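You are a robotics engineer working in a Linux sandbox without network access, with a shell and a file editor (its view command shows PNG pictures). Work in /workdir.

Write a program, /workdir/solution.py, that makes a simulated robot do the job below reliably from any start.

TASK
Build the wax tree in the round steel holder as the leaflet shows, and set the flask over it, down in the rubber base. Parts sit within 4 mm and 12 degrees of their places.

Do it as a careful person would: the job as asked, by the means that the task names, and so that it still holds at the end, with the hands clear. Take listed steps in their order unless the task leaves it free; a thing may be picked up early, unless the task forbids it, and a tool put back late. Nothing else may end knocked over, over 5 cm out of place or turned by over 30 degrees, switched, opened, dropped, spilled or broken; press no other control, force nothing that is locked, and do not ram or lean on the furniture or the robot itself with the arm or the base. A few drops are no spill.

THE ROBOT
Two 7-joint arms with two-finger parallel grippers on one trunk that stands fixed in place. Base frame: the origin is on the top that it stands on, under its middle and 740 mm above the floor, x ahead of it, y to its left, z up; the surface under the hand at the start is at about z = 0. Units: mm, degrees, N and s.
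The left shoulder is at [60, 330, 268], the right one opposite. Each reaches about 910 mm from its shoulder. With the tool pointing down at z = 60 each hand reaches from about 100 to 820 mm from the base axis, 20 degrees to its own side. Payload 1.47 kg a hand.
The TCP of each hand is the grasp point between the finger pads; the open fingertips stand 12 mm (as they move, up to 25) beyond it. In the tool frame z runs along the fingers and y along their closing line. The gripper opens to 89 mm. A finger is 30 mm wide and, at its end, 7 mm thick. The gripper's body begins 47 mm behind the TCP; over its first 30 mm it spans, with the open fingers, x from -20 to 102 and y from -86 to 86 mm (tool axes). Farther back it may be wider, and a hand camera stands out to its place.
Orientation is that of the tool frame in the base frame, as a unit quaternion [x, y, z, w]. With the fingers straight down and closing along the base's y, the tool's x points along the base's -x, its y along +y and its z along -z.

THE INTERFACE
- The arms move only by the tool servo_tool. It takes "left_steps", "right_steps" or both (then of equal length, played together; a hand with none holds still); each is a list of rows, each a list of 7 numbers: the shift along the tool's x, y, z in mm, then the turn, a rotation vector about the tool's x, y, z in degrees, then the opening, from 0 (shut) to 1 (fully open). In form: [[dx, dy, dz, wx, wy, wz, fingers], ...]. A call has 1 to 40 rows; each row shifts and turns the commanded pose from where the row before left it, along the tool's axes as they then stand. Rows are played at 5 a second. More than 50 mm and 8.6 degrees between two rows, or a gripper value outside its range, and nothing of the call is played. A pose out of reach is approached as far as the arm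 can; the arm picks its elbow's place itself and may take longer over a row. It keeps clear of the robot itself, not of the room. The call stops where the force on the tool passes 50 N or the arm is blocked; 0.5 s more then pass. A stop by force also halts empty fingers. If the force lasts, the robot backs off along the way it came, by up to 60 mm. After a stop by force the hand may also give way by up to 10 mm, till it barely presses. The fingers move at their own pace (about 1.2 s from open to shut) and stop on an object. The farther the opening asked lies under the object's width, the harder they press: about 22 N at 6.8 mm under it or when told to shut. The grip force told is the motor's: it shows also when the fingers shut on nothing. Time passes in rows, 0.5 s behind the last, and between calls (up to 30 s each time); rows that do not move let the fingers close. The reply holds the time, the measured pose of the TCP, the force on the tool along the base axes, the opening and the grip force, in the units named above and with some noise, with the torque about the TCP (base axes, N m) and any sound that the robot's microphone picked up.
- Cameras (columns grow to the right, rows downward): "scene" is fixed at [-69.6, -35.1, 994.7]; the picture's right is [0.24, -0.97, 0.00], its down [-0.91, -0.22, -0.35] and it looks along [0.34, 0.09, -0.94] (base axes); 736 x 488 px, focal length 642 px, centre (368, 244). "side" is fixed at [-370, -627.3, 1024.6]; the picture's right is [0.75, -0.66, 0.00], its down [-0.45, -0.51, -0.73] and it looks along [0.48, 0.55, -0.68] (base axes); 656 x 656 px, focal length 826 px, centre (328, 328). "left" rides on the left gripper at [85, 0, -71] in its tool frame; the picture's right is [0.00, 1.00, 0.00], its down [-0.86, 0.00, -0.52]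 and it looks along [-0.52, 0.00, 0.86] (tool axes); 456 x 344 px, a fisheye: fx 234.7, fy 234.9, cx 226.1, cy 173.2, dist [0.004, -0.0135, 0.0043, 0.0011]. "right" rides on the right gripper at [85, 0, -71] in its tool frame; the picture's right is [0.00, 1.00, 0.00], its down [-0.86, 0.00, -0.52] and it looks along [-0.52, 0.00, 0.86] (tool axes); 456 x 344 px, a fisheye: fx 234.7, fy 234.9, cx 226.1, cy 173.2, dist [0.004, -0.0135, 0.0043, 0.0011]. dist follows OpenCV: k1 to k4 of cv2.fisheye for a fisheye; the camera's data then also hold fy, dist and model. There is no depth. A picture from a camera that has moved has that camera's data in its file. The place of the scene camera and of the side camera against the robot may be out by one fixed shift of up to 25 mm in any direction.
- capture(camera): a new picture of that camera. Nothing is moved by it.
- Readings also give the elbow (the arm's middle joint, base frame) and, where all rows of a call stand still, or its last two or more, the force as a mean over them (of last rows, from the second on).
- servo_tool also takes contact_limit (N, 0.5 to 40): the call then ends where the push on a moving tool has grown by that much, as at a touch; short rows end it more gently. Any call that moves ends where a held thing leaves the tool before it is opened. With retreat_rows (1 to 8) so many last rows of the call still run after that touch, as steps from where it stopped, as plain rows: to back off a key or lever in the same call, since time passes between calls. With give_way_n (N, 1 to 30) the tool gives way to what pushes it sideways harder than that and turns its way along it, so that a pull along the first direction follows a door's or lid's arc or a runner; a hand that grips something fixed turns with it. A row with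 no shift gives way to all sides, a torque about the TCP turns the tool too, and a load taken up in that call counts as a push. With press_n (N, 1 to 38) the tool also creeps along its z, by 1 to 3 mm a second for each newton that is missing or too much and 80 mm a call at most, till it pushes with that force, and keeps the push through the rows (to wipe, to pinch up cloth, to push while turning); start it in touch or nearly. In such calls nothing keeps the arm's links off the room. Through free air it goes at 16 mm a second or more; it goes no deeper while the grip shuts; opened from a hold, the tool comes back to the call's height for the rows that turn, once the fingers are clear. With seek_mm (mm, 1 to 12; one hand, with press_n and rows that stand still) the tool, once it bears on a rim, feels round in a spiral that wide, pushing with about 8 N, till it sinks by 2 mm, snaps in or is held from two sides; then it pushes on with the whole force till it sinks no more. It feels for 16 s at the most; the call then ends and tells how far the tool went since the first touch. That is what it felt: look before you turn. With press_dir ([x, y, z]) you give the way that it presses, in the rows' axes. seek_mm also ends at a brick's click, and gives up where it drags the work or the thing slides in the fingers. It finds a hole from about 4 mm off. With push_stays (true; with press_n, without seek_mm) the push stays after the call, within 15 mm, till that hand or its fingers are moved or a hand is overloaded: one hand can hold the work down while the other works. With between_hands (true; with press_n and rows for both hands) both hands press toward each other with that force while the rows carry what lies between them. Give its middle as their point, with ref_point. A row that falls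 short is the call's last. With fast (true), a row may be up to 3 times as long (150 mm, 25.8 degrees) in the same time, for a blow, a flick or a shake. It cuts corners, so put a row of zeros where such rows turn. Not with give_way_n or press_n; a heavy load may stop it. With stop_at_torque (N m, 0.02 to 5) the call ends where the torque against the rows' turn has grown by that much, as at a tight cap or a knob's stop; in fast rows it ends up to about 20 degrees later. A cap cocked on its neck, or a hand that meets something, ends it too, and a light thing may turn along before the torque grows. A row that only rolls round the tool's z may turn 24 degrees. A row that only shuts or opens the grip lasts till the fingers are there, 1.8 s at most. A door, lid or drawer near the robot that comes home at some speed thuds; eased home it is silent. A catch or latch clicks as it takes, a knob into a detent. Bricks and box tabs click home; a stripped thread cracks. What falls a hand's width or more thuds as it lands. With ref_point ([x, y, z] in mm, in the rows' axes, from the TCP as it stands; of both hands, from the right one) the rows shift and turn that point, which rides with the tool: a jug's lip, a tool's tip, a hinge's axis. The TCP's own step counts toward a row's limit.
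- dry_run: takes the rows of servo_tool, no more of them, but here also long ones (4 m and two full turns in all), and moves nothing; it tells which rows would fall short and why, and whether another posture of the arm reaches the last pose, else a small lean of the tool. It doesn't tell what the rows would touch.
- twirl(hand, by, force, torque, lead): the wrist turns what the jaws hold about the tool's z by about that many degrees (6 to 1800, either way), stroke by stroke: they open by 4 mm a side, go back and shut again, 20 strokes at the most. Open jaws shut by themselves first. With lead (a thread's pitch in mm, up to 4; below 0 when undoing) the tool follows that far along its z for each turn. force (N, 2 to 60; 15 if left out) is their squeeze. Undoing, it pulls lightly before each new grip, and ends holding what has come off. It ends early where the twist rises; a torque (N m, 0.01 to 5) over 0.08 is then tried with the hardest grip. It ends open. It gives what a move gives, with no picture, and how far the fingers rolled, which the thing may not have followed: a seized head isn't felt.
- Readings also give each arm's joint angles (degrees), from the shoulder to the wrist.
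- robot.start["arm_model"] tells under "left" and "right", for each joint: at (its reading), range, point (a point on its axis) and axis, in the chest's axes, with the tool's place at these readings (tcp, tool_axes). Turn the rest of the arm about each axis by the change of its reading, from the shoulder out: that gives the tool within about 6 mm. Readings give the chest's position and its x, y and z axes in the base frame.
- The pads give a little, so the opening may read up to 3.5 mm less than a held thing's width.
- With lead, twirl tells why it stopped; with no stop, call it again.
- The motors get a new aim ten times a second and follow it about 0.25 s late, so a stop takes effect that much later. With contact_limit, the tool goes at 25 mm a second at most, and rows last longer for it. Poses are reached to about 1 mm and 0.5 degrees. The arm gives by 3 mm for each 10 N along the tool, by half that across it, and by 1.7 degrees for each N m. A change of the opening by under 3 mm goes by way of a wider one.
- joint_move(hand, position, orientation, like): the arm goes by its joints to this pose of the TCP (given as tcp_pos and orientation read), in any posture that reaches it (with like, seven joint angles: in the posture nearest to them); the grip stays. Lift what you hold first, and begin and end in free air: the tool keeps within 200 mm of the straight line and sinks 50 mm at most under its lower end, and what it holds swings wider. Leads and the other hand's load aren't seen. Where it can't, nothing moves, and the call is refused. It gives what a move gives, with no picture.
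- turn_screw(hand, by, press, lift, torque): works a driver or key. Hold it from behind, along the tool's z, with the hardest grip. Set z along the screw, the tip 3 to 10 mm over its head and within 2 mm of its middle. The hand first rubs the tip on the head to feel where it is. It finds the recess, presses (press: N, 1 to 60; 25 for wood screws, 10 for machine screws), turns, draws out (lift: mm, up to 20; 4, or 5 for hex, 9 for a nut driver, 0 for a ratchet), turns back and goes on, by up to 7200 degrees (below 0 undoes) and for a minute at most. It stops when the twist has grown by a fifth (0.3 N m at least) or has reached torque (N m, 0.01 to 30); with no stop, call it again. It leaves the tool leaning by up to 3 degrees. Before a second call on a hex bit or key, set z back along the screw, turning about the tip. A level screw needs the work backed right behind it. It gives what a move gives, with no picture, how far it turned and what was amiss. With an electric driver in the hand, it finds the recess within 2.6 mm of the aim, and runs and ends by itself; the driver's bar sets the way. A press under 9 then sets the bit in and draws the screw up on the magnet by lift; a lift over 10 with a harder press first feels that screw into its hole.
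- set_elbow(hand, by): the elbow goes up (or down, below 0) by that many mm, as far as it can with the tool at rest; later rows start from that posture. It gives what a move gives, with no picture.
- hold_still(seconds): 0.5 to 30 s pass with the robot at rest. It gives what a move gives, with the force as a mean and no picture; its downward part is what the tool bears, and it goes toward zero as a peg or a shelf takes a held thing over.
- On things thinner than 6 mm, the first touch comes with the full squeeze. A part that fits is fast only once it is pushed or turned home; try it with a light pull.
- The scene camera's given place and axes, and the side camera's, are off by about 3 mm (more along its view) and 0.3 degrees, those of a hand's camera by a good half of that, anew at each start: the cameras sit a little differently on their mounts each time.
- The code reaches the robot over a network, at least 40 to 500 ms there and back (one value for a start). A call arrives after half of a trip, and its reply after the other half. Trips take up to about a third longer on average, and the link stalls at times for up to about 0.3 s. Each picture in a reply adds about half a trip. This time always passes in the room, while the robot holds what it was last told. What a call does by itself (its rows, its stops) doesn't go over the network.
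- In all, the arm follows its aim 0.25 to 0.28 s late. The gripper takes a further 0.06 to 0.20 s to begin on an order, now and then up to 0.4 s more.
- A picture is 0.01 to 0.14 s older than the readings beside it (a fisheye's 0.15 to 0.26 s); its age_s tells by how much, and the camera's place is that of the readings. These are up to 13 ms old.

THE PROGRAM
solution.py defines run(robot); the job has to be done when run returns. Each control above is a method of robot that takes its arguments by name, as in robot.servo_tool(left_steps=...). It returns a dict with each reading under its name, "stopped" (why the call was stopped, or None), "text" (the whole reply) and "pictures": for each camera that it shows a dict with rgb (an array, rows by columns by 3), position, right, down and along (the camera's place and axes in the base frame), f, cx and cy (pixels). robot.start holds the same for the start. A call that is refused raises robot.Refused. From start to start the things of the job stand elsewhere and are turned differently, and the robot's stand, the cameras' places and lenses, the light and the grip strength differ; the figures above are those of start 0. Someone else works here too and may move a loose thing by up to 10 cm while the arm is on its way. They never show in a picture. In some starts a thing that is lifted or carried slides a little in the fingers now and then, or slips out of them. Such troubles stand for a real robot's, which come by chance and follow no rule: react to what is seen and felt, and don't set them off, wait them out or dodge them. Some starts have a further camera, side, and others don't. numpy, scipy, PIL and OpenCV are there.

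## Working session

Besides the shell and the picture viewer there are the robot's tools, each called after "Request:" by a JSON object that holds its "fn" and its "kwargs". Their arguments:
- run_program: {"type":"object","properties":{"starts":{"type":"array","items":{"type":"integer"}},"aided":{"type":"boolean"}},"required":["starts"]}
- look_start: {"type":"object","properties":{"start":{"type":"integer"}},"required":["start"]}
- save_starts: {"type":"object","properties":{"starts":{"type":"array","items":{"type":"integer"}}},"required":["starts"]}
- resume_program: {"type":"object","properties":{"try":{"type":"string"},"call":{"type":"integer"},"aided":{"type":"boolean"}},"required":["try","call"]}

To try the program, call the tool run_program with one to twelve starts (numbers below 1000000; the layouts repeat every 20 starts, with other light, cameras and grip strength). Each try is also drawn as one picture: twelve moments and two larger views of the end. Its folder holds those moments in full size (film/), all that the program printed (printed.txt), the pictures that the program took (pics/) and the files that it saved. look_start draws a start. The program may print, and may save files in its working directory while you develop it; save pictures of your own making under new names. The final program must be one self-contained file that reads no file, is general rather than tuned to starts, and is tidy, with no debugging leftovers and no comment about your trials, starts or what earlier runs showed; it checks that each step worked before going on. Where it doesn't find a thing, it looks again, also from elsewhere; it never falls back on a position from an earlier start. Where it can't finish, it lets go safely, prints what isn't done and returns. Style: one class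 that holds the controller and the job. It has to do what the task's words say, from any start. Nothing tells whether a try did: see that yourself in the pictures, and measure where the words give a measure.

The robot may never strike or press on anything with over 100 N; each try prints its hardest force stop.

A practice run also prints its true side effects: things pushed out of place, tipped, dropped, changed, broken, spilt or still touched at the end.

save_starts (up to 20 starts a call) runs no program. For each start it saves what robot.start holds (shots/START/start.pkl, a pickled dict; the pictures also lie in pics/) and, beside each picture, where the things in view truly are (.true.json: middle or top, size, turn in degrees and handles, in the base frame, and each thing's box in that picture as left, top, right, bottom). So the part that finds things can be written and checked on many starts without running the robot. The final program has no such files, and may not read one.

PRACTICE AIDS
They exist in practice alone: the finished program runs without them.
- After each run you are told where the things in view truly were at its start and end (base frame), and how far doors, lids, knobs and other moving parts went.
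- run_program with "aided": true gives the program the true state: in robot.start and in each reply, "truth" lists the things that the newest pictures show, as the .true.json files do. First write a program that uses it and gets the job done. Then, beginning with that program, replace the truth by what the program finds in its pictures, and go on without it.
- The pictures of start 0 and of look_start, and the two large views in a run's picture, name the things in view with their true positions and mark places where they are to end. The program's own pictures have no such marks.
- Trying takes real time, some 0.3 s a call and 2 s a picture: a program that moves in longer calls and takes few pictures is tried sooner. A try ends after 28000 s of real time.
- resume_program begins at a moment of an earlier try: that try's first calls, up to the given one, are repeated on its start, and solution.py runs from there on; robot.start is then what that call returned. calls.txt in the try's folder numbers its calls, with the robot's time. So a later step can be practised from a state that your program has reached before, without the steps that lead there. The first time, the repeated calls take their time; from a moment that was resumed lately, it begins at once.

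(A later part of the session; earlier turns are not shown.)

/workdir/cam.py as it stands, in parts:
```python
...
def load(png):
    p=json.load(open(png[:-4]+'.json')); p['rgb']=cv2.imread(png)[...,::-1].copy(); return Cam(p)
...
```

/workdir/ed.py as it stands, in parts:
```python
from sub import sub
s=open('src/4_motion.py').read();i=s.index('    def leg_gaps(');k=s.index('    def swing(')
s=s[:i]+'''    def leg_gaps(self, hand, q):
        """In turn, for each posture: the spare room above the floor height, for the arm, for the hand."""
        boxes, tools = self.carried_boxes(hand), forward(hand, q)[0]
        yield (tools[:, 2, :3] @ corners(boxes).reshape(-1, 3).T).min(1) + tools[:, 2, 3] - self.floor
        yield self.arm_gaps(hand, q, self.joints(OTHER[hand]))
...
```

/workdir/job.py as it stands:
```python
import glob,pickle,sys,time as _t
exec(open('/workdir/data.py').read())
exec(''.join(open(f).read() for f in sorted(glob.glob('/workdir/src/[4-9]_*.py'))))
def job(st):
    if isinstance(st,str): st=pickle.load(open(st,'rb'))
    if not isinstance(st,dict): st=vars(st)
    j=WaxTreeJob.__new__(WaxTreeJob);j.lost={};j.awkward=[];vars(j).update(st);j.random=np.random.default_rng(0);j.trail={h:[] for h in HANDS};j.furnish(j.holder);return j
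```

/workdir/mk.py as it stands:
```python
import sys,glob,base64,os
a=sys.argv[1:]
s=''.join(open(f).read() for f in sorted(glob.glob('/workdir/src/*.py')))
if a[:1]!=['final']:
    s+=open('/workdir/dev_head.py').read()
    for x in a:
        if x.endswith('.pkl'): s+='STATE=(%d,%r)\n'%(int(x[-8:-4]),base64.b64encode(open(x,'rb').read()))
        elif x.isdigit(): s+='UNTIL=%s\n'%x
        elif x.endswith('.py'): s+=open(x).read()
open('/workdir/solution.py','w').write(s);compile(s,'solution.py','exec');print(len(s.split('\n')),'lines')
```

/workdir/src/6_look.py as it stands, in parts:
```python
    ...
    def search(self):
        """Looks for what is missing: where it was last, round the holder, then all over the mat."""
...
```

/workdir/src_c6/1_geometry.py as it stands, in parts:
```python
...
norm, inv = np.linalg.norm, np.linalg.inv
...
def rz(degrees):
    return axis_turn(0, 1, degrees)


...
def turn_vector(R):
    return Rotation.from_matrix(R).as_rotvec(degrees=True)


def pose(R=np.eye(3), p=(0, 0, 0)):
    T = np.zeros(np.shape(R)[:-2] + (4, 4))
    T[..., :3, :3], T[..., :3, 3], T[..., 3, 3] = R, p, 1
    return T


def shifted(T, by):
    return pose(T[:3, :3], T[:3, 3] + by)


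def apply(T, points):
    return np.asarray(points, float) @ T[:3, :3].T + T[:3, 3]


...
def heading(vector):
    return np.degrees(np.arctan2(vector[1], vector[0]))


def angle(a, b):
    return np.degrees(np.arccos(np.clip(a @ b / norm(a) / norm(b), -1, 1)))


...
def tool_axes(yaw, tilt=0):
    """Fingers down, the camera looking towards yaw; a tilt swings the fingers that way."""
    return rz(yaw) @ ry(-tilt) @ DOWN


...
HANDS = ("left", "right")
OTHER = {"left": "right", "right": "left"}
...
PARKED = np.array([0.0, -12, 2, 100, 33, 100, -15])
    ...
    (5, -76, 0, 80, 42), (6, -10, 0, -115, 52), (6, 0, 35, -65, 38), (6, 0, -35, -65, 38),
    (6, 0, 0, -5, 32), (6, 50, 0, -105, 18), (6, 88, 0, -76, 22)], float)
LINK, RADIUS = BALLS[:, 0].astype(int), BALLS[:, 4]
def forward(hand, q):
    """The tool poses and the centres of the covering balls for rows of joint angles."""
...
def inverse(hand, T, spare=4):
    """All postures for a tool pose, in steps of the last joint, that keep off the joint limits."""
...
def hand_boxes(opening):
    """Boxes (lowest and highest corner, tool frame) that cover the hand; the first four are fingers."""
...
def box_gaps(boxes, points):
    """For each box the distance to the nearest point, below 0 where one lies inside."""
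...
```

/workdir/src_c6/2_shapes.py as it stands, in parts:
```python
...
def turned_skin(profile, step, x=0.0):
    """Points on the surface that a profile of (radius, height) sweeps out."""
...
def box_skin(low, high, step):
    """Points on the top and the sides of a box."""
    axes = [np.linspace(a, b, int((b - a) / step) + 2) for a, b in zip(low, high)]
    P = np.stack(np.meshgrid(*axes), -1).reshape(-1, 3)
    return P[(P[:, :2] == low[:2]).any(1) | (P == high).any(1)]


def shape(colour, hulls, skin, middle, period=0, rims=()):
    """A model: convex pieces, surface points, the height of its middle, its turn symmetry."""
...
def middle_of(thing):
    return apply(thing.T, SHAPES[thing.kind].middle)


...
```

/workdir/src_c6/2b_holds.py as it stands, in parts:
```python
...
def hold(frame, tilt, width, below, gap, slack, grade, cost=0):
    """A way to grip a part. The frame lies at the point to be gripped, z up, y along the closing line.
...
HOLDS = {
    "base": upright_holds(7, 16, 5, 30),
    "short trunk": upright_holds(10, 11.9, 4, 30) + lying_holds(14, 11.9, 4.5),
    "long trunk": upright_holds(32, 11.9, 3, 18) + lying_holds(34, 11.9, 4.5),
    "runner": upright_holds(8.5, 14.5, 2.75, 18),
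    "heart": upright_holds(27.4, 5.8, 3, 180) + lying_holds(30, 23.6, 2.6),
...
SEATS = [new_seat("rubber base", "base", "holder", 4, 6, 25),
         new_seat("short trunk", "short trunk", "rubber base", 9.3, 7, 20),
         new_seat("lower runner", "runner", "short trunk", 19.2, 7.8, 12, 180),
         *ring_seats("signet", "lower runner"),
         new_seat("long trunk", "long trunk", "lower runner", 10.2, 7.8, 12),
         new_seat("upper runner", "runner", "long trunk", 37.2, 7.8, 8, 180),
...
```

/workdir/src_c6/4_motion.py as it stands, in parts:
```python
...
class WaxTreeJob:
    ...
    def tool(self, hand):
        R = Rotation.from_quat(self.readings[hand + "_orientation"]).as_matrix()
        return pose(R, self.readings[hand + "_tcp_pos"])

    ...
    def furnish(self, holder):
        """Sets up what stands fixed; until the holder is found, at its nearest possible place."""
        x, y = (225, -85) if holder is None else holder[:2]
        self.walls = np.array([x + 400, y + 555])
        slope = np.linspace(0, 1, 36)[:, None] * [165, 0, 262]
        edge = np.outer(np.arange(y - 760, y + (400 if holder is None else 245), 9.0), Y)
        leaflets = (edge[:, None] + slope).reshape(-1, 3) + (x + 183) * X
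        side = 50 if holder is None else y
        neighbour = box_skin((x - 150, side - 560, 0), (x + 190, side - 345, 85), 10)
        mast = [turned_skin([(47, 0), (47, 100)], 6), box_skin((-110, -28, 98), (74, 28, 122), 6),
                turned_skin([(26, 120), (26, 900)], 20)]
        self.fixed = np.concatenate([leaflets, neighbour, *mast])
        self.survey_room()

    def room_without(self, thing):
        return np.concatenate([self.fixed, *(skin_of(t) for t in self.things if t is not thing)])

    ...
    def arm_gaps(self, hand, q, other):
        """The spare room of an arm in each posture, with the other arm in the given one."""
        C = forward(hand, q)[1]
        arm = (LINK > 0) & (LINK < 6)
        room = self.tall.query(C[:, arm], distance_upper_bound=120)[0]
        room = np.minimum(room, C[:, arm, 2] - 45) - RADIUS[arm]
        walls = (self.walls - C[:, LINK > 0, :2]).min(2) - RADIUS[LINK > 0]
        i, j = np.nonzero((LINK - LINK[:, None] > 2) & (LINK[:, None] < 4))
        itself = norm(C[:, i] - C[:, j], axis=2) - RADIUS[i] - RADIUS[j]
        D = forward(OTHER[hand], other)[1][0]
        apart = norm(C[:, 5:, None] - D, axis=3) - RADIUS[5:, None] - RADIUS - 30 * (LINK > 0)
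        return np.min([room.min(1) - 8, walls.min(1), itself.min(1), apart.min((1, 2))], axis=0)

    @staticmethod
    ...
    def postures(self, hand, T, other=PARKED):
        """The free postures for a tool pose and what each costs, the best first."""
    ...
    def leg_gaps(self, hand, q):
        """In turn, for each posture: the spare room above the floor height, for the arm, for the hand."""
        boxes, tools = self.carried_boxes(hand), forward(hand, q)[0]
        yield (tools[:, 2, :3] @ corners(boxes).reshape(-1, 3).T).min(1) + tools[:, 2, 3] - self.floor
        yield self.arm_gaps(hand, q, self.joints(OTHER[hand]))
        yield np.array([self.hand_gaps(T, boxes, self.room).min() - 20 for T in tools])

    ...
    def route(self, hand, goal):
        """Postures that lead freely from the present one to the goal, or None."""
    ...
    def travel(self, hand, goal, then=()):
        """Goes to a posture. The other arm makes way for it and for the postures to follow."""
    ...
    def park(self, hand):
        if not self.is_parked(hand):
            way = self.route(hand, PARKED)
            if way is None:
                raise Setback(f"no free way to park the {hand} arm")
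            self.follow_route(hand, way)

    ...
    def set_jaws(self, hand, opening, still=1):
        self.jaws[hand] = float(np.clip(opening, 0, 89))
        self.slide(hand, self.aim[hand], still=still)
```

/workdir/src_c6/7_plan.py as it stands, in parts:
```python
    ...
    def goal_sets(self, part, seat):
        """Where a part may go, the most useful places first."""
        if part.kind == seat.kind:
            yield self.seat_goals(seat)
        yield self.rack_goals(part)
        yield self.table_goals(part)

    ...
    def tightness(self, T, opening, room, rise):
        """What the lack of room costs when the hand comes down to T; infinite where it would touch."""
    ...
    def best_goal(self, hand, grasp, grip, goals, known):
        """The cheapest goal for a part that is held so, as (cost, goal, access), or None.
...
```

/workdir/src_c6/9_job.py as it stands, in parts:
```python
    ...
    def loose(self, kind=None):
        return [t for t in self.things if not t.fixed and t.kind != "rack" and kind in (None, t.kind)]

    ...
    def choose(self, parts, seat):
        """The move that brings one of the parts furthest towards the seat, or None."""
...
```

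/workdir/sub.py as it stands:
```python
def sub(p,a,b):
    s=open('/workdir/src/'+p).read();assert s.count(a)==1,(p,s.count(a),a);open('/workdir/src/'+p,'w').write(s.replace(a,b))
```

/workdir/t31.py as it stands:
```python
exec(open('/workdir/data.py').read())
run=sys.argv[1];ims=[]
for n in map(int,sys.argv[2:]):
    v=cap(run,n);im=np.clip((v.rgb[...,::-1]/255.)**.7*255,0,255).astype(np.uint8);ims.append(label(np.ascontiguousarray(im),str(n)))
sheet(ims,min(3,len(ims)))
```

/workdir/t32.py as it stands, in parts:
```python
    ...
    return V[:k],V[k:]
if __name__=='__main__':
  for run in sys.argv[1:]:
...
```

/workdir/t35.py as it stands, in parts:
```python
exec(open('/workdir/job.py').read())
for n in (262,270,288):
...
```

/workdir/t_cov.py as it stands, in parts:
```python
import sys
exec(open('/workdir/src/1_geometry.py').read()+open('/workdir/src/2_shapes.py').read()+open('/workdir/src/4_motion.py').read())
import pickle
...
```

View /workdir/v/l.png

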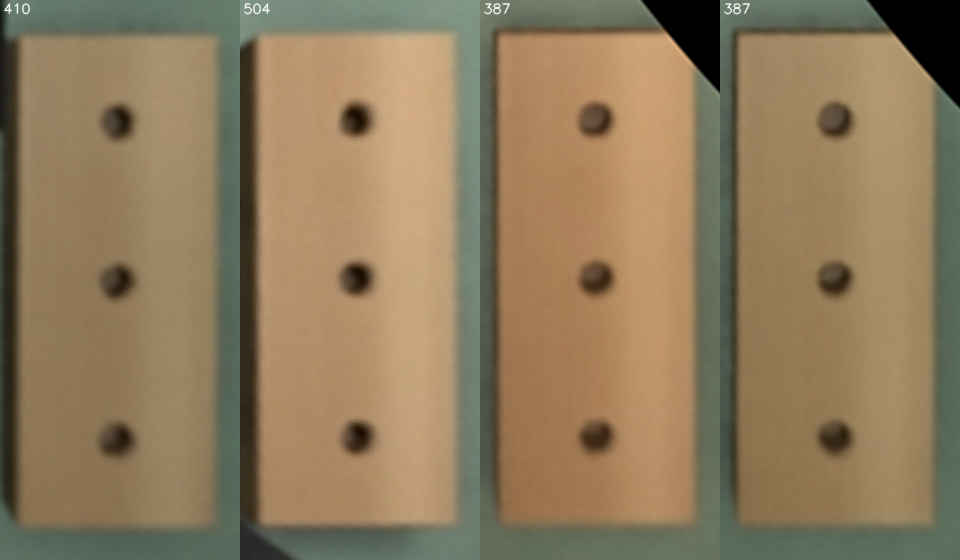

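```bash
cd /workdir && cat > ex31.py <<'E'
def _work(j):
    rng=np.random.default_rng(2);R=[]
    h='left';j.park('right');j.set_jaws(h,20)
    T0=pose(tool_axes(180,25),[210,70,130]);j.travel(h,j.postures(h,T0)[0][0])
    for n in range(220):
        phi=rng.uniform(-10,95);tilt=rng.choice([0,22,35,45,55,62])*rng.choice([1,1,-1]);yaw=phi+180*(tilt>0)+rng.uniform(-50,50)
        if tilt==0: yaw=rng.uniform(0,360)
        op=rng.choice([10,20,29]);j.jaws[h]=op
        A=pose(tool_axes(yaw,tilt),rz(phi)@[175,0,27 if n%4 else 80])
        rows=j.rows(h,j.tool(h),A,300)
        spin=turn_vector(j.tool(h)[:3,:3].T@A[:3,:3]);shift=A[:3,3]-j.tool(h)[:3,3]
        rows=[[*(j.tool(h)[:3,:3].T@shift).tolist(),*spin.tolist(),op/89]]
        rows+=j.rows(h,A,shifted(A,rz(phi)@[-140,0,0]),4.01)
        d=j.robot._r.dry_run(**{h+'_steps':rows})['text']
        R.append((A,phi,tilt,op,d))
    pickle.dump(R,open('R.pkl','wb'))
WaxTreeJob.work=_work
E
python mk.py runs/019_start0/state0075.pkl ex31.py
```

```text
1990 lines
```

Request:
{"fn": "resume_program", "kwargs": {"try": "019_start0", "call": 75}}

```text
start 0: the program ran to its end; ended at 193 s after 224 calls; force stops 0; side effects: none; picture: runs/021_start0/film.png
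truly, at the start (base frame, mm): rubber sprue base middle [404.0, -260.0, 10.0], turned -164.0 degrees; short wax trunk middle [214.0, -45.0, 14.0], turned -148.0 degrees; wax runner middle [462.0, -31.0, 9.0], turned 81.0 degrees; green signet pattern middle [168.0, 325.0, 4.0], turned 110.0 degrees; green signet pattern middle [354.0, 339.0, 4.0], turned -20.0 degrees; green signet pattern middle [322.0, 253.0, 4.0], turned 27.0 degrees; green signet pattern middle [377.0, -53.0, 8.0], turned 16.0 degrees; green signet pattern middle [302.0, 71.0, 4.0], turned -19.0 degrees; long wax trunk middle [255.0, -149.0, 23.0], turned -2.0 degrees; wax runner middle [273.0, -306.0, 9.0], turned 119.0 degrees; blue band pattern middle [231.0, 224.0, 25.0], turned -6.0 degrees; blue band pattern middle [227.0, 185.0, 25.0], turned -6.0 degrees; blue band pattern middle [223.0, 145.0, 25.0], turned -6.0 degrees; blue band pattern middle [218.0, 105.0, 25.0], turned -6.0 degrees; blue band pattern middle [214.0, 65.0, 25.0], turned -6.0 degrees; purple heart pattern middle [320.0, -87.0, 22.0], turned 112.0 degrees
truly, at the end (base frame, mm): rubber sprue base middle [404.0, -260.0, 10.0], turned -164.0 degrees; short wax trunk middle [214.0, -45.0, 14.0], turned -148.0 degrees; wax runner middle [462.0, -31.0, 9.0], turned 81.0 degrees; green signet pattern middle [168.0, 325.0, 4.0], turned 110.0 degrees; green signet pattern middle [354.0, 339.0, 4.0], turned -20.0 degrees; green signet pattern middle [322.0, 253.0, 4.0], turned 27.0 degrees; green signet pattern middle [377.0, -53.0, 8.0], turned 16.0 degrees; green signet pattern middle [302.0, 71.0, 4.0], turned -19.0 degrees; long wax trunk middle [255.0, -149.0, 23.0], turned -2.0 degrees; wax runner middle [273.0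, -306.0, 9.0], turned 119.0 degrees; blue band pattern middle [231.0, 224.0, 25.0], turned -6.0 degrees; blue band pattern middle [227.0, 185.0, 25.0], turned -6.0 degrees; blue band pattern middle [223.0, 145.0, 25.0], turned -6.0 degrees; blue band pattern middle [218.0, 105.0, 25.0], turned -6.0 degrees; blue band pattern middle [214.0, 65.0, 25.0], turned -6.0 degrees; purple heart pattern middle [320.0, -87.0, 22.0], turned 112.0 degrees
```

```bash
cd /workdir && cat > t37.py <<'E'
exec(open('/workdir/job.py').read())
import re
R=pickle.load(open('runs/021_start0/R.pkl','rb'))
parts=[turned_skin([(47, 0), (47, 100)], 3), box_skin((-110, -28, 98), (74, 28, 122), 3),turned_skin([(26, 120), (26, 900)], 6)]
from collections import Counter
print(Counter(re.sub(r'[-\d.]+','N',re.sub(r'row [\d, ]+\(','(',d))[:110] for *_,d in R).most_common(6))
rows=[]
for A,phi,tilt,op,d in R:
    m=re.search(r'\(row (\d+): ([^;]*); short by ([\d.]+)',d)
    if not m or int(m[1])<3 or 'body' not in m[2]: continue
    k=int(m[1])-1;T=shifted(A,rz(phi)@[-4*k+float(m[3]),0,0])
    g=np.array([box_gaps(hand_boxes(op),apply(inv(T),P)) for P in parts]);i,b=np.unravel_index(g.argmin(),g.shape)
    rows.append((i,b,g.min(),norm(T[:2,3]),T[2,3],phi,tilt,op))
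rows.sort()
for key,grp in itertools.groupby(rows,key=lambda r:r[:2]):
    grp=list(grp);print(key,len(grp),[int(r[2]) for r in grp])
for r in sorted(rows,key=lambda r:r[3])[:14]: print(np.round(r))
E
python t37.py | sed 's/np.int64//g'
```

```text
[("left hand would fall short: (row N: the arm would meet the robot's body; short by N mm and N degrees; no clear", 180), ('left hand would fall short: (row N: joint N at its end (N is at the shoulder); short by N mm and N degrees; no', 32), ('left hand would fall short: (row N: joint N, N at its end (N is at the shoulder); short by N mm and N degrees;', 8)]
((0), (0)) 30 [-3, -3, -2, -2, -2, -2, -1, 0, 0, 0, 1, 1, 2, 2, 2, 3, 3, 3, 3, 3, 4, 4, 5, 6, 8, 8, 8, 9, 9, 91]
((0), (2)) 23 [-1, -1, 0, 0, 0, 0, 0, 0, 1, 2, 2, 3, 3, 3, 4, 6, 6, 6, 7, 7, 7, 8, 71]
((0), (12)) 3 [-12, -12, -11]
((1), (2)) 1 [16]
((1), (4)) 8 [-9, -8, -8, -8, -7, -7, -4, -4]
((1), (5)) 3 [-8, -8, -5]
((1), (6)) 5 [-9, -8, -7, -6, -5]
((1), (7)) 2 [-8, -7]
((1), (8)) 15 [-14, -14, -14, -14, -14, -14, -14, -12, -12, -12, -12, -10, -7, -1, 30]
((1), (9)) 8 [-12, -9, -6, -6, -6, -6, -6, -5]
((1), (10)) 4 [-13, -13, -12, -5]
((1), (12)) 17 [-11, -11, -5, -5, -5, -5, -4, -3, -3, -2, -1, -1, 10, 22, 33, 53, 65]
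((2), (9)) 8 [-21, -21, -20, -20, -19, -16, -14, -11]
((2), (10)) 1 [-11]
((2), (12)) 7 [-12, -12, -12, -9, -5, -5, 2]
[  2.   9. -17.  52.  80.  56.   0.  10.]
[  2.   9. -12.  54.  80.  79.   0.  20.]
[  2.   9. -20.  54.  80.  17.   0.  29.]
[  2.   9. -21.  55.  80.  -1.   0.  10.]
[ 1.  4. -9. 58. 80.  8. 22. 10.]
[  2.  10. -12.  58.  80.   2.   0.  29.]
[ 1.  6. -9. 58. 80.  6. 22. 10.]
[  2.   9. -21.  59.  80.  61.   0.  20.]
[  2.  12. -13.  60.  80.  29. -35.  20.]
[  2.   9. -21.  60.  80.  55.   0.  20.]
[ 1.  4. -8. 61. 80. -0. 22. 10.]
[  2.  12. -13.  61.  80.  -5. -35.  10.]
[ 1.  4. -5. 61. 80. 27. 62. 20.]
[  1.   7.  -9.  61.  80.  59. -22.  10.]
```

```bash
cd /workdir && python - <<'E'
from sub import sub
sub('1_geometry.py','(6, 0, 0, -5, 32)','(6, 0, 0, -5, 41)')
sub('4_motion.py','''        mast = [turned_skin([(47, 0), (47, 100)], 6), box_skin((-110, -28, 98), (74, 28, 122), 6),
                turned_skin([(26, 120), (26, 900)], 20)]
''','''        mast = [turned_skin([(52, 0), (52, 100)], 6), box_skin((-110, -28, 98), (74, 28, 122), 6),
                turned_skin([(26, 120), (26, 900)], 20), box_skin((-300, 0, 120), (-40, 0, 900), 45)]
''')
sub('4_motion.py','''        i, j = np.nonzero((LINK - LINK[:, None] > 2) & (LINK[:, None] < 4))
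        itself = norm(C[:, i] - C[:, j], axis=2) - RADIUS[i] - RADIUS[j]
        D = forward(OTHER[hand], other)[1][0]
        apart = norm(C[:, 5:, None] - D, axis=3) - RADIUS[5:, None] - RADIUS - 30 * (LINK > 0)
        return np.min([room.min(1) - 8, walls.min(1), itself.min(1), apart.min((1, 2))], axis=0)
''','''        rear = C[:, LINK > 4, 0] + 170
        i, j = np.nonzero((LINK - LINK[:, None] > 2) & (LINK[:, None] < 4))
        itself = norm(C[:, i] - C[:, j], axis=2) - RADIUS[i] - RADIUS[j] - (LINK[j] == 6) * np.where(i < 4, 30, 7)
        D = forward(OTHER[hand], other)[1][0]
        apart = norm(C[:, 5:, None] - D, axis=3) - RADIUS[5:, None] - RADIUS - 30
        return np.min([room.min(1) - 8, walls.min(1), rear.min(1), itself.min(1), apart.min((1, 2))], axis=0)
''')
E
cat > t38.py <<'E'
exec(open('/workdir/job.py').read())
for run,n in (('019_start3',385),('019_start11',784),('019_start5',171),('019_start5',210),('019_start4',262)):
    j=job('runs/%s/state%04d.pkl'%(run,n));j.failed=[]
    seat=[s for s in SEATS if s.name not in j.tree][0]
    for k in range(3):
        t=_t.time()
        if j.load['left']:
            h='left';load=j.load[h]
            for goals in j.goal_sets(load,seat):
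                b=j.best_goal(h,load.hold,load.T,goals,{})
                if b: break
            c,g,w=b;d=''
        else:
            m=j.choose(j.loose(seat.kind),seat)
            if not m: print(run,'NONE');break
            h,w,c=m.hand,m.way,m.cost;d=(m.hold.cost,m.goal.depth,middle_of(m.thing).round())
        j.readings[OTHER[h]+'_joint angles']=PARKED
        t1=_t.time();r=j.route(h,w.above)
        print(run,h,round(c),d,w.above.round(),[x.round() for x in j.leg_gaps(h,np.array([w.above]))],r and len(r),'%.1f %.1f'%(t1-t,_t.time()-t1))
        if r: break
        j.failed.append((h,forward(h,w.at)[0][0]))
E
OMP_NUM_THREADS=1 python t38.py
```

```text
019_start3 left 207 (75, 0, array([382., 288.,   4.])) [   2.  -14.    8.  161.   -3.   30. -132.] [array([-3.]), array([26.]), array([29.])] 1 28.4 0.1
019_start11 NONE
019_start5 left 185 (76, 7, array([  5., 201.,  13.])) [ 97. -23.  37. 162.   0.  73. -22.] [array([7.]), array([21.]), array([47.])] None 3.8 2.6
019_start5 left 222 (76, 7, array([  5., 201.,  13.])) [ 49. -29.  40. 164.  30.  80.   3.] [array([7.]), array([12.]), array([24.])] 2 4.2 0.1
019_start5 left 352 (40, 0, array([-11., 205.,   6.])) [124. -31.  28. 171.  -7.  66. -33.] [array([-1.]), array([1.]), array([39.])] None 6.3 2.5
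019_start5 left 407 (40, 0, array([-11., 205.,   6.])) [127. -30.  25. 170.  -8.  66. 148.] [array([-1.]), array([1.]), array([39.])] None 6.6 3.3
019_start5 left 512 (40, 0, array([-11., 205.,   6.])) [124. -31.  28. 171.  -7.  66. -33.] [array([-1.]), array([1.]), array([39.])] None 7.4 2.3
019_start4 left 167  [ 89. -30.  29. 172. -34.  55. -45.] [array([2.]), array([1.]), array([1.])] None 0.9 2.4
019_start4 left 218  [  22.  -70.   82.  157. -145.  -46.   64.] [array([2.]), array([3.]), array([17.])] None 0.9 1.6
019_start4 left 297  [ 89. -30.  29. 172. -34.  55. -45.] [array([2.]), array([1.]), array([1.])] None 0.9 2.2
```

```bash
cd /workdir && cat > t39.py <<'E'
exec(open('/workdir/job.py').read())
def why(j,h,q):
    C=forward(h,q)[1];arm=(LINK>0)&(LINK<6)
    room=j.tall.query(C[:,arm],distance_upper_bound=120)[0];room=np.minimum(room,C[:,arm,2]-45)-RADIUS[arm]
    i,k=np.nonzero((LINK-LINK[:,None]>2)&(LINK[:,None]<4))
    it=norm(C[:,i]-C[:,k],axis=2)-RADIUS[i]-RADIUS[k]-(LINK[k]==6)*np.where(i<4,30,7)
    D=forward(OTHER[h],PARKED)[1][0];ap=norm(C[:,5:,None]-D,axis=3)-RADIUS[5:,None]-RADIUS-30
    g=j.arm_gaps(h,q,PARKED);b=g.argmax()
    return 'gap %.0f room %.0f(%d) self %.0f(%d,%d) apart %.0f%s'%(g[b],room[b].min()-8,room[b].argmin()+5,it[b].min(),i[it[b].argmin()],k[it[b].argmin()],ap[b].min(),np.unravel_index(ap[b].argmin(),ap[b].shape)),q[b].round()
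def report(j,th):
  room=j.room_without(th);out=[]
  for g in HOLDS[th.kind]:
    T=th.T@inv(g.grip)
    if T[2,2]>-.35 or abs(T[2,1])>.6: continue
    ti=j.tightness(T,g.opening,room,55)
    if ti==np.inf: continue
    for h in HANDS:
        q=inverse(h,T)
        if len(q): out.append((j.arm_gaps(h,q,PARKED).max(),h,g.cost,'tilt %.0f lean to %.0f cam %.0f tight %.0f'%(angle(T[:3,2],-Z),heading(-T[:3,2]),heading(T[:3,0]),ti),*why(j,h,q)))
  out.sort(key=lambda o:-o[0])
  for o in out[:12]: print(*o[1:])
if __name__=='__main__':
  j=job(sys.argv[1]);th=min(j.things,key=lambda t:norm(middle_of(t)[:2]-[float(sys.argv[2]),float(sys.argv[3])]));report(j,th)
E
python t39.py runs/019_start11/state0784.pkl 53 232 | sed 's/np.int64//g'; python t31.py 019_start11 20 23 26
```

```text
left 40 tilt 35 lean to -114 cam -114 tight 0 gap -7 room 7(22) self -7(0,28) apart 204((17), (5)) [134. -15. -31. 168. -14.  61.   3.]
left 47 tilt 28 lean to -114 cam -114 tight 0 gap -8 room 18(22) self -8(0,28) apart 215((17), (5)) [-134.   60. -102.  170.   49.   79.  -50.]
right 47 tilt 28 lean to -114 cam -114 tight 0 gap -8 room -3(17) self 86(15,25) apart -8((23), (0)) [ 50.  92.  90. 106.  60. -91.  90.]
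left 40 tilt 35 lean to -114 cam 66 tight 0 gap -10 room 8(22) self -10(2,30) apart 203((14), (5)) [ -16.   27.  115.  167.  -30.   67. -164.]
left 30 tilt 45 lean to -114 cam -114 tight 2 gap -12 room -12(22) self -5(0,28) apart 164((14), (5)) [ 14.  24.  86. 159. -28.  72.  18.]
left 30 tilt 45 lean to -114 cam 66 tight 0 gap -12 room -12(22) self -5(0,28) apart 164((14), (5)) [  14.   24.   86.  159.  -28.   72. -162.]
right 40 tilt 35 lean to -114 cam 66 tight 0 gap -14 room -14(22) self 157(9,16) apart -10((25), (2)) [-143.  -40. -120.  128. -106.   42.  108.]
right 40 tilt 35 lean to -114 cam -114 tight 0 gap -14 room -14(22) self 157(9,16) apart -7((14), (6)) [-143.  -40. -120.  128. -106.   42.  -72.]
right 30 tilt 45 lean to -114 cam 66 tight 0 gap -19 room -19(22) self 171(9,16) apart -5((23), (0)) [159.  54. -54. 119. 140.   3. -76.]
right 30 tilt 45 lean to -114 cam -114 tight 2 gap -19 room -19(22) self 171(9,16) apart -5((23), (0)) [159.  54. -54. 119. 140.   3. 104.]
left 47 tilt 28 lean to -114 cam 66 tight 0 gap -24 room 8(22) self -24(2,30) apart 190((8), (28)) [ 36.  67.  84. 157. 123. -76.  68.]
right 47 tilt 28 lean to -114 cam 66 tight 0 gap -24 room -9(21) self 130(7,16) apart -24((25), (2)) [  29.   52.   70.  125. -100.   52.   94.]Traceback (most recent call last):
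  File "/workdir/t31.py", line 4, in <module>
    v=cap(run,n);im=np.clip((v.rgb[...,::-1]/255.)**.7*255,0,255).astype(np.uint8);ims.append(label(np.ascontiguousarray(im),str(n)))
  File "<string>", line 48, in cap
FileNotFoundError: [Errno 2] No such file or directory: '/workdir/runs/019_start11/cap0020.pkl'
```

View /workdir/v/l.png

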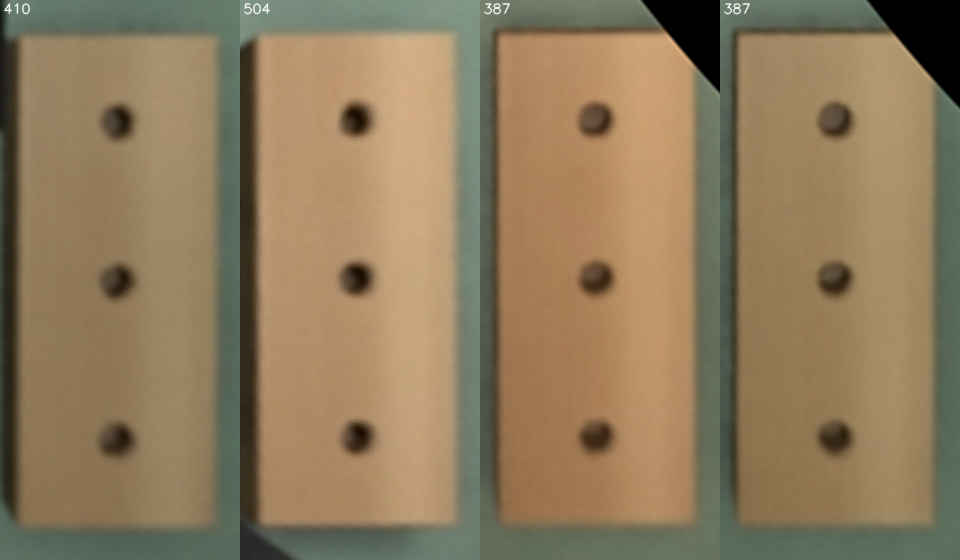

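```bash
cd /workdir && cat > ex31.py <<'E'
def _work(j):
    rng=np.random.default_rng(2);R=[];B=np.array([60,330,0.])
    for h,N in (('left',420),('right',120)):
      j.park(OTHER[h]);j.set_jaws(h,20)
      T0=pose(tool_axes(120,25),[210,180,130]);j.travel(h,j.postures(h,T0)[0][0]);S=j.tool(h)
      for n in range(N):
        phi=rng.uniform(-105 if h=='left' else -75,0);tilt=rng.choice([0,22,35,45,55])*rng.choice([1,1,1,-1]);yaw=phi+180*(tilt>0)+rng.uniform(-70,70)
        if tilt==0: yaw=rng.uniform(0,360)
        op=rng.choice([12,30,50]);j.jaws[h]=op
        A=pose(tool_axes(yaw,tilt),B+rz(phi)@[185,0,30 if n%2 else 85])
        spin=turn_vector(S[:3,:3].T@A[:3,:3]);shift=A[:3,3]-S[:3,3]
        rows=[[*(S[:3,:3].T@shift).tolist(),*spin.tolist(),op/89]]
        rows+=j.rows(h,A,shifted(A,rz(phi)@[-140,0,0]),4.01)
        d=j.robot._r.dry_run(**{h+'_steps':rows})['text']
        R.append((A,phi,tilt,op,d,h))
    pickle.dump(R,open('R.pkl','wb'))
WaxTreeJob.work=_work
E
python mk.py runs/019_start0/state0075.pkl ex31.py
```

```text
1991 lines
```

Request:
{"fn": "resume_program", "kwargs": {"try": "019_start0", "call": 75, "aided": true}}

```text
start 0: the program ran to its end; ended at 296 s after 547 calls; force stops 0; side effects: none; picture: runs/022_start0/film.png
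truly, at the start (base frame, mm): rubber sprue base middle [404.0, -260.0, 10.0], turned -164.0 degrees; short wax trunk middle [214.0, -45.0, 14.0], turned -148.0 degrees; wax runner middle [462.0, -31.0, 9.0], turned 81.0 degrees; green signet pattern middle [168.0, 325.0, 4.0], turned 110.0 degrees; green signet pattern middle [354.0, 339.0, 4.0], turned -20.0 degrees; green signet pattern middle [322.0, 253.0, 4.0], turned 27.0 degrees; green signet pattern middle [377.0, -53.0, 8.0], turned 16.0 degrees; green signet pattern middle [302.0, 71.0, 4.0], turned -19.0 degrees; long wax trunk middle [255.0, -149.0, 23.0], turned -2.0 degrees; wax runner middle [273.0, -306.0, 9.0], turned 119.0 degrees; blue band pattern middle [231.0, 224.0, 25.0], turned -6.0 degrees; blue band pattern middle [227.0, 185.0, 25.0], turned -6.0 degrees; blue band pattern middle [223.0, 145.0, 25.0], turned -6.0 degrees; blue band pattern middle [218.0, 105.0, 25.0], turned -6.0 degrees; blue band pattern middle [214.0, 65.0, 25.0], turned -6.0 degrees; purple heart pattern middle [320.0, -87.0, 22.0], turned 112.0 degrees
truly, at the end (base frame, mm): rubber sprue base middle [404.0, -260.0, 10.0], turned -164.0 degrees; short wax trunk middle [214.0, -45.0, 14.0], turned -148.0 degrees; wax runner middle [462.0, -31.0, 9.0], turned 81.0 degrees; green signet pattern middle [168.0, 325.0, 4.0], turned 110.0 degrees; green signet pattern middle [354.0, 339.0, 4.0], turned -20.0 degrees; green signet pattern middle [322.0, 253.0, 4.0], turned 27.0 degrees; green signet pattern middle [377.0, -53.0, 8.0], turned 16.0 degrees; green signet pattern middle [302.0, 71.0, 4.0], turned -19.0 degrees; long wax trunk middle [255.0, -149.0, 23.0], turned -2.0 degrees; wax runner middle [273.0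, -306.0, 9.0], turned 119.0 degrees; blue band pattern middle [231.0, 224.0, 25.0], turned -6.0 degrees; blue band pattern middle [227.0, 185.0, 25.0], turned -6.0 degrees; blue band pattern middle [223.0, 145.0, 25.0], turned -6.0 degrees; blue band pattern middle [218.0, 105.0, 25.0], turned -6.0 degrees; blue band pattern middle [214.0, 65.0, 25.0], turned -6.0 degrees; purple heart pattern middle [320.0, -87.0, 22.0], turned 112.0 degrees
```

```bash
cd /workdir && cat > t37.py <<'E'
exec(open('/workdir/job.py').read())
import re
R=pickle.load(open('runs/022_start0/R.pkl','rb'));B=np.array([60,330,0.])
from collections import Counter
print(Counter(h+re.sub(r'[-\d.]+','N',re.sub(r'row [\d, ]+\(','(',d))[25:90] for *_,d,h in R).most_common(8))
rows=[];D=[]
for A,phi,tilt,op,d,h in R:
    m=re.search(r'\(row (\d+): ([^;]*); short by ([\d.]+)',d)
    if not m or int(m[1])<3 or 'joint' in m[2]: continue
    k=int(m[1])-1;T=shifted(A,rz(phi)@[-4*k+float(m[3]),0,0])
    P=B+np.outer(np.arange(0,270,4),Z);bx=hand_boxes(op)
    g=np.array([box_gaps(bx,apply(inv(T),P[i:i+1])) for i in range(len(P))]);i,b=np.unravel_index(g.argmin(),g.shape)
    rows.append((h,int(b),int(P[i,2]//60),g.min(),norm(T[:2,3]-B[:2]),T[2,3],phi,tilt,op));D.append((h,T,op))
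pickle.dump(D,open('v/D.pkl','wb'))
rows.sort()
for key,grp in itertools.groupby(rows,key=lambda r:r[:3]):
    grp=list(grp);print(key,len(grp),np.percentile([r[3] for r in grp],[0,10,50,75,90,100]).round())
for r in sorted(rows,key=lambda r:r[4])[:30:2]: print(r[0],np.round(r[1:]))
E
python t37.py | sed 's/np.int64//g'
```

```text
[("leftt: (row N: the arm would meet the robot's body; short by N mm and", 366), ("rightrt: (row N: the arm would meet the robot's body; short by N mm an", 83), ('leftt: (row N: joint N, N at its end (N is at the shoulder); short by', 45), ('rightrt: (row N: the arm would meet the other arm; short by N mm and N', 16), ('rightrt: (row N: joint N at its end (N is at the shoulder); short by N', 16), ('leftt: (row N: joint N at its end (N is at the shoulder); short by N ', 9), ('rightrt: (row N: the arm is stretched; short by N mm and N degrees; no', 5)]
('left', 0, 0) 40 [50. 59. 69. 72. 80. 99.]
('left', 0, 1) 49 [ 61.  67.  76.  83.  85. 104.]
('left', 1, 0) 1 [69. 69. 69. 69. 69. 69.]
('left', 2, 0) 48 [52. 58. 68. 73. 78. 82.]
('left', 2, 1) 56 [58. 67. 76. 83. 85. 90.]
('left', 3, 0) 2 [63. 63. 65. 66. 66. 67.]
('left', 3, 1) 1 [73. 73. 73. 73. 73. 73.]
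('left', 5, 0) 10 [63. 65. 71. 75. 77. 83.]
('left', 5, 1) 21 [ 57.  59.  69.  72. 110. 116.]
('left', 5, 2) 1 [51. 51. 51. 51. 51. 51.]
('left', 7, 0) 5 [71. 72. 76. 77. 81. 83.]
('left', 7, 1) 17 [ 59.  62.  69.  77.  93. 116.]
('left', 8, 1) 8 [65. 65. 74. 75. 76. 77.]
('left', 8, 2) 12 [55. 57. 64. 68. 71. 74.]
('left', 9, 1) 6 [113. 114. 117. 118. 119. 120.]
('left', 10, 1) 14 [117. 117. 118. 119. 120. 120.]
('left', 10, 2) 5 [59. 61. 71. 74. 76. 77.]
('left', 10, 3) 2 [72. 73. 77. 80. 82. 83.]
('left', 12, 1) 1 [83. 83. 83. 83. 83. 83.]
('left', 12, 2) 22 [49. 54. 60. 66. 67. 74.]
('left', 12, 3) 15 [53. 56. 60. 64. 70. 72.]
('right', 0, 0) 11 [60. 65. 70. 74. 76. 79.]
('right', 0, 1) 10 [ 69.  70.  74.  83. 123. 146.]
('right', 1, 1) 1 [73. 73. 73. 73. 73. 73.]
('right', 2, 0) 12 [61. 65. 68. 73. 74. 77.]
('right', 2, 1) 16 [70. 75. 79. 82. 83. 85.]
('right', 3, 1) 1 [76. 76. 76. 76. 76. 76.]
('right', 5, 1) 6 [61. 64. 68. 68. 69. 69.]
('right', 7, 1) 6 [61. 64. 72. 76. 84. 90.]
('right', 8, 1) 2 [65. 66. 67. 68. 68. 69.]
('right', 8, 2) 5 [63. 64. 66. 70. 80. 86.]
('right', 9, 1) 2 [65. 69. 82. 90. 95. 98.]
('right', 9, 2) 3 [84. 86. 95. 96. 97. 98.]
('right', 10, 1) 3 [ 71.  74.  88.  96. 101. 104.]
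('right', 10, 2) 2 [ 63.  68.  85.  96. 102. 106.]
('right', 10, 3) 2 [77. 78. 81. 83. 84. 85.]
('right', 12, 1) 2 [62. 63. 64. 65. 65. 65.]
('right', 12, 2) 4 [58. 58. 64. 70. 72. 73.]
('right', 12, 3) 2 [80. 81. 84. 86. 87. 88.]
left [  2.   0.  57.  86.  30. -90.  45.  12.]
left [  2.   0.  58.  88.  30. -90.  45.  12.]
left [ 10.   2.  59.  88.  30. -80.  22.  12.]
left [  2.   0.  58.  88.  30. -93.  45.  50.]
left [  0.   0.  59.  89.  30. -71.  45.  50.]
left [  2.   0.  56.  90.  30. -89.  45.  30.]
left [  0.   0.  59.  91.  30. -81.  55.  12.]
left [  0.   0.  60.  92.  30. -58.  35.  50.]
left [  2.   0.  52.  93.  30. -82.  45.  50.]
left [  10.    2.   64.   93.   30. -103.   22.   12.]
left [   0.    0.   58.   94.   30. -101.  -55.   30.]
left [  0.   0.  62.  94.  30. -86. -55.  12.]
left [  0.   1.  73.  95.  85. -94.  22.  30.]
left [  2.   1.  67.  95.  85. -88.  35.  12.]
left [  0.   1.  70.  95.  85. -69.  22.  30.]
```

```bash
cd /workdir && cat > t40.py <<'E'
exec(open('/workdir/job.py').read())
import matplotlib;matplotlib.use('Agg');import matplotlib.pyplot as plt
D=pickle.load(open('v/D.pkl','rb'));B=np.array([60,330,0.])
f,ax=plt.subplots(1,2,figsize=(14,7))
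for h,T,op in D:
    p=T[:3,3]-B;lean=-T[:3,2]@(p*[1,1,0])/norm(p[:2])
    if lean>0.3: ax[int(p[2]>50)].scatter(*p[:2],c={12:'r',30:'g',50:'b'}[op],marker='o' if h=='left' else 'x',s=60*lean)
for a in ax: a.set_aspect('equal');a.grid();a.set_xlim(-50,150);a.set_ylim(-150,20)
plt.tight_layout();plt.savefig('v/l.png',dpi=70)
E
python t40.py
```

```text
Traceback (most recent call last):
  File "/workdir/t40.py", line 2, in <module>
    import matplotlib;matplotlib.use('Agg');import matplotlib.pyplot as plt
    ^^^^^^^^^^^^^^^^^
ModuleNotFoundError: No module named 'matplotlib'
```

View /workdir/v/l.png

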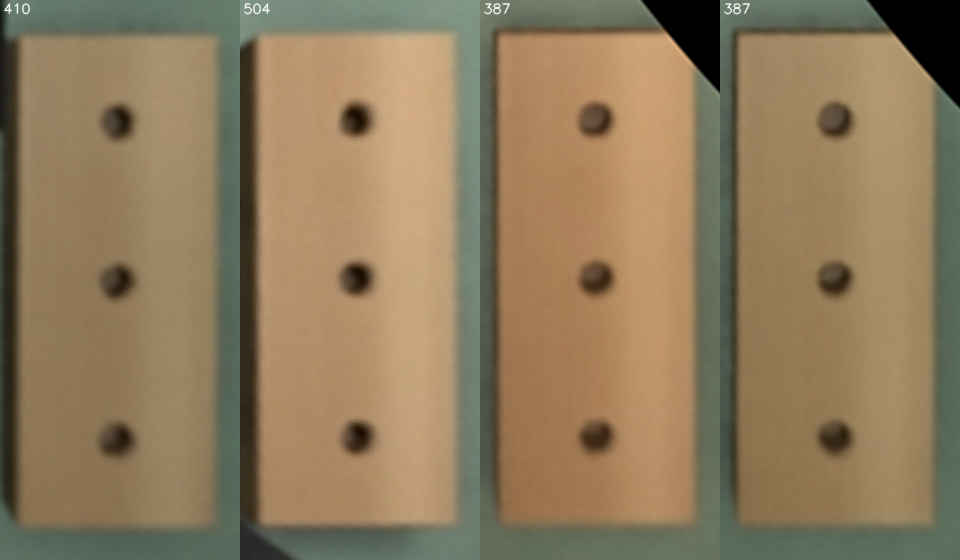

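```bash
cd /workdir && cat > t40.py <<'E'
exec(open('/workdir/job.py').read())
D=pickle.load(open('v/D.pkl','rb'));B=np.array([60,330,0.])
for hi in (0,1):
  rows=[]
  for h,T,op in D:
    p=T[:3,3]-B;u=p*[1,1,0]/norm(p[:2]);lean=-T[:3,2]@u
    if lean>0.35 and (p[2]>50)==hi: rows.append((heading(p),norm(p[:2]),lean,abs(T[:3,1]@u),op))
  rows=np.array(rows);A=np.c_[np.ones(len(rows)),np.cos(np.radians(rows[:,0])),np.sin(np.radians(rows[:,0])),rows[:,2],rows[:,3],rows[:,3]*rows[:,4]/50,rows[:,4]/50]
  ok=rows[:,1]<135
  c=np.linalg.lstsq(A[ok],rows[ok,1],rcond=None)[0];print(len(rows),c,np.std((A@c-rows[:,1])[ok]))
  for r in rows[np.argsort(rows[:,0])][::3]: print(r)
E
python t40.py
```

```text
125 [99.52 11.97  2.6  -0.01 -3.85 14.64 -8.42] 6.475462449587866
[-104.38  108.      0.37    0.77   50.  ]
[-94.33  92.     0.54   0.64  12.  ]
[-89.76  86.     0.7    0.11  12.  ]
[-88.11  88.     0.69   0.24  50.  ]
[-85.52  94.     0.72   0.48  12.  ]
[-82.61  92.     0.58   0.71  50.  ]
[-79.46 133.     0.37   0.07  12.  ]
[-78.59 131.     0.74   0.42  12.  ]
[-72.81  94.     0.5    0.71  12.  ]
[-72.42 105.     0.49   0.51  30.  ]
[-68.77  96.     0.52   0.67  30.  ]
[-67.51  97.     0.56   0.62  12.  ]
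[-66.16  96.     0.64   0.43  50.  ]
[-65.06  99.     0.5    0.71  12.  ]
[-64.51  98.     0.52   0.68  30.  ]
[-61.42  97.     0.53   0.66  30.  ]
[-59.67 100.     0.57   0.6   30.  ]
[-58.75 131.     0.36   0.27  12.  ]
[-57.41  98.     0.69   0.24  30.  ]
[-53.84 101.     0.41   0.69  30.  ]
[-49.64 103.     0.64   0.43  12.  ]
[-48.43 104.     0.69   0.53  50.  ]
[-46.71 101.     0.62   0.48  12.  ]
[-45.87 106.     0.38   0.89  12.  ]
[-43.69  97.     0.37   0.19  30.  ]
[-42.38 103.     0.79   0.28  30.  ]
[-40.14 106.     0.5    0.49  50.  ]
[-35.41 109.     0.71   0.51  50.  ]
[-32.93 105.     0.43   0.65  50.  ]
[-29.83 104.     0.61   0.51  30.  ]
[-27.81 107.     0.51   0.69  12.  ]
[-24.58 109.     0.42   0.68  30.  ]
[-23.45 108.     0.8    0.22  50.  ]
[-18.66 102.     0.71   0.04  12.  ]
[-17.07 112.     0.74   0.42  12.  ]
[-15.81 110.     0.51   0.79  30.  ]
[-14.29 109.     0.43   0.85  12.  ]
[-12.2  106.     0.48   0.55  50.  ]
[ -9.63 102.     0.36   0.23  12.  ]
[ -6.41 105.     0.7    0.14  12.  ]
[ -4.35 107.     0.69   0.23  50.  ]
[ -1.37 108.     0.42   0.67  12.  ]
133 [92.67 15.91  1.48  6.72  6.24 -4.06  2.5 ] 3.5427751456525858
[-100.38  136.      0.37    0.14   12.  ]
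[-96.21 101.     0.43   0.8   12.  ]
[-93.43  98.     0.47   0.58  12.  ]
[-88.38  95.     0.42   0.68  12.  ]
[-80.55  96.     0.7    0.16  12.  ]
[-77.99  97.     0.57   0.06  30.  ]
[-75.92 103.     0.79   0.25  30.  ]
[-72.57 135.     0.64   0.63  12.  ]
[-72.06 102.     0.61   0.67  12.  ]
[-70.83 175.     0.44   0.65  12.  ]
[-69.14 160.     0.68   0.55  50.  ]
[-66.41 105.     0.64   0.41  12.  ]
[-64.92 105.     0.54   0.65  12.  ]
[-63.06 106.     0.75   0.41  50.  ]
[-61.28 101.     0.37   0.11  30.  ]
[-59.73 112.     0.42   0.69  30.  ]
[-57.41 108.     0.72   0.48  12.  ]
[-55.39 106.     0.81   0.12  50.  ]
[-53.71 111.     0.59   0.69  50.  ]
[-50.3  111.     0.74   0.43  12.  ]
[-48.77 108.     0.57   0.09  50.  ]
[-47.21 112.     0.8    0.21  50.  ]
[-45.1  106.     0.37   0.14  50.  ]
[-43.28 110.     0.55   0.62  30.  ]
[-41.79 110.     0.54   0.36  30.  ]
[-39.94 111.     0.41   0.7   50.  ]
[-38.78 112.     0.5    0.7   12.  ]
[-35.28 107.     0.37   0.18  12.  ]
[-34.1  110.     0.39   0.74  30.  ]
[-32.66 111.     0.57   0.09  12.  ]
[-32.32 115.     0.73   0.44  50.  ]
[-28.63 116.     0.79   0.26  50.  ]
[-25.66 115.     0.66   0.37  30.  ]
[-23.36 116.     0.57   0.6   50.  ]
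[-20.81 115.     0.52   0.78  50.  ]
[-19.54 112.     0.55   0.29  12.  ]
[-18.41 116.     0.69   0.55  30.  ]
[-13.12 113.     0.57   0.17  30.  ]
[-12.13 114.     0.38   0.75  30.  ]
[ -8.46 115.     0.53   0.38  30.  ]
[ -6.45 116.     0.41   0.69  50.  ]
[ -6.08 111.     0.37   0.22  30.  ]
[ -3.83 119.     0.67   0.58  50.  ]
[ -3.3  114.     0.4    0.88  50.  ]
[ -0.78 114.     0.82   0.    50.  ]
```

```bash
cd /workdir && cat > t41.py <<'E'
exec(open('/workdir/job.py').read())
from scipy.optimize import least_squares
D=pickle.load(open('v/D.pkl','rb'));B=np.array([60,330,0.])
TT=np.array([d[1] for d in D])
def gaps(p,TT=TT):
    balls=np.array([(-10,0,-115,p[0]),(0,35,-65,p[1]),(0,-35,-65,p[1]),(0,0,p[2],p[3]),(50,0,-105,18),(88,0,-76,p[4])])
    C=np.einsum('nij,bj->nbi',TT[:,:3,:3],balls[:,:3])+TT[:,None,:3,3]
    seg=np.stack([np.full(C.shape[:2],60+p[5]),np.full(C.shape[:2],330+p[6]),np.clip(C[...,2],p[7],p[8])],-1)
    return norm(C-seg,axis=2)-balls[:,3]-60
p0=[52,38,-5,35,22,15,0,50,150]
r=least_squares(lambda p:gaps(p).min(1),p0,loss='cauchy',f_scale=2);print(r.x)
for p in (r.x,[52,42,0,40,22,15,0,60,150]):
  g=gaps(p)
  for b in range(6):
    k=g.argmin(1)==b
    if k.any(): print(b,k.sum(),np.percentile(g.min(1)[k],[0,10,50,75,90,95,100]).round())
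E
python t41.py
```

```text
[ 46.44  33.42   5.74  35.65  15.93  16.34   0.24  59.87 163.68]
0 23 [-8.  4. 46. 52. 63. 65. 66.]
1 31 [-10.  -6.   3.  14.  42.  52.  55.]
2 42 [-11.  -6.   2.   6.  31.  46.  57.]
3 301 [-8. -4.  0.  2.  3.  6. 72.]
5 29 [-5. -3.  1.  7. 18. 25. 35.]
0 21 [-12.  -0.  42.  48.  58.  59.  60.]
1 45 [-18. -14.  -3.   2.  34.  41.  46.]
2 54 [-18. -14.  -5.  -1.  23.  41.  48.]
3 275 [-10.  -6.  -1.   1.   2.   3.  71.]
5 31 [-9. -8. -4.  2. 13. 19. 28.]
```

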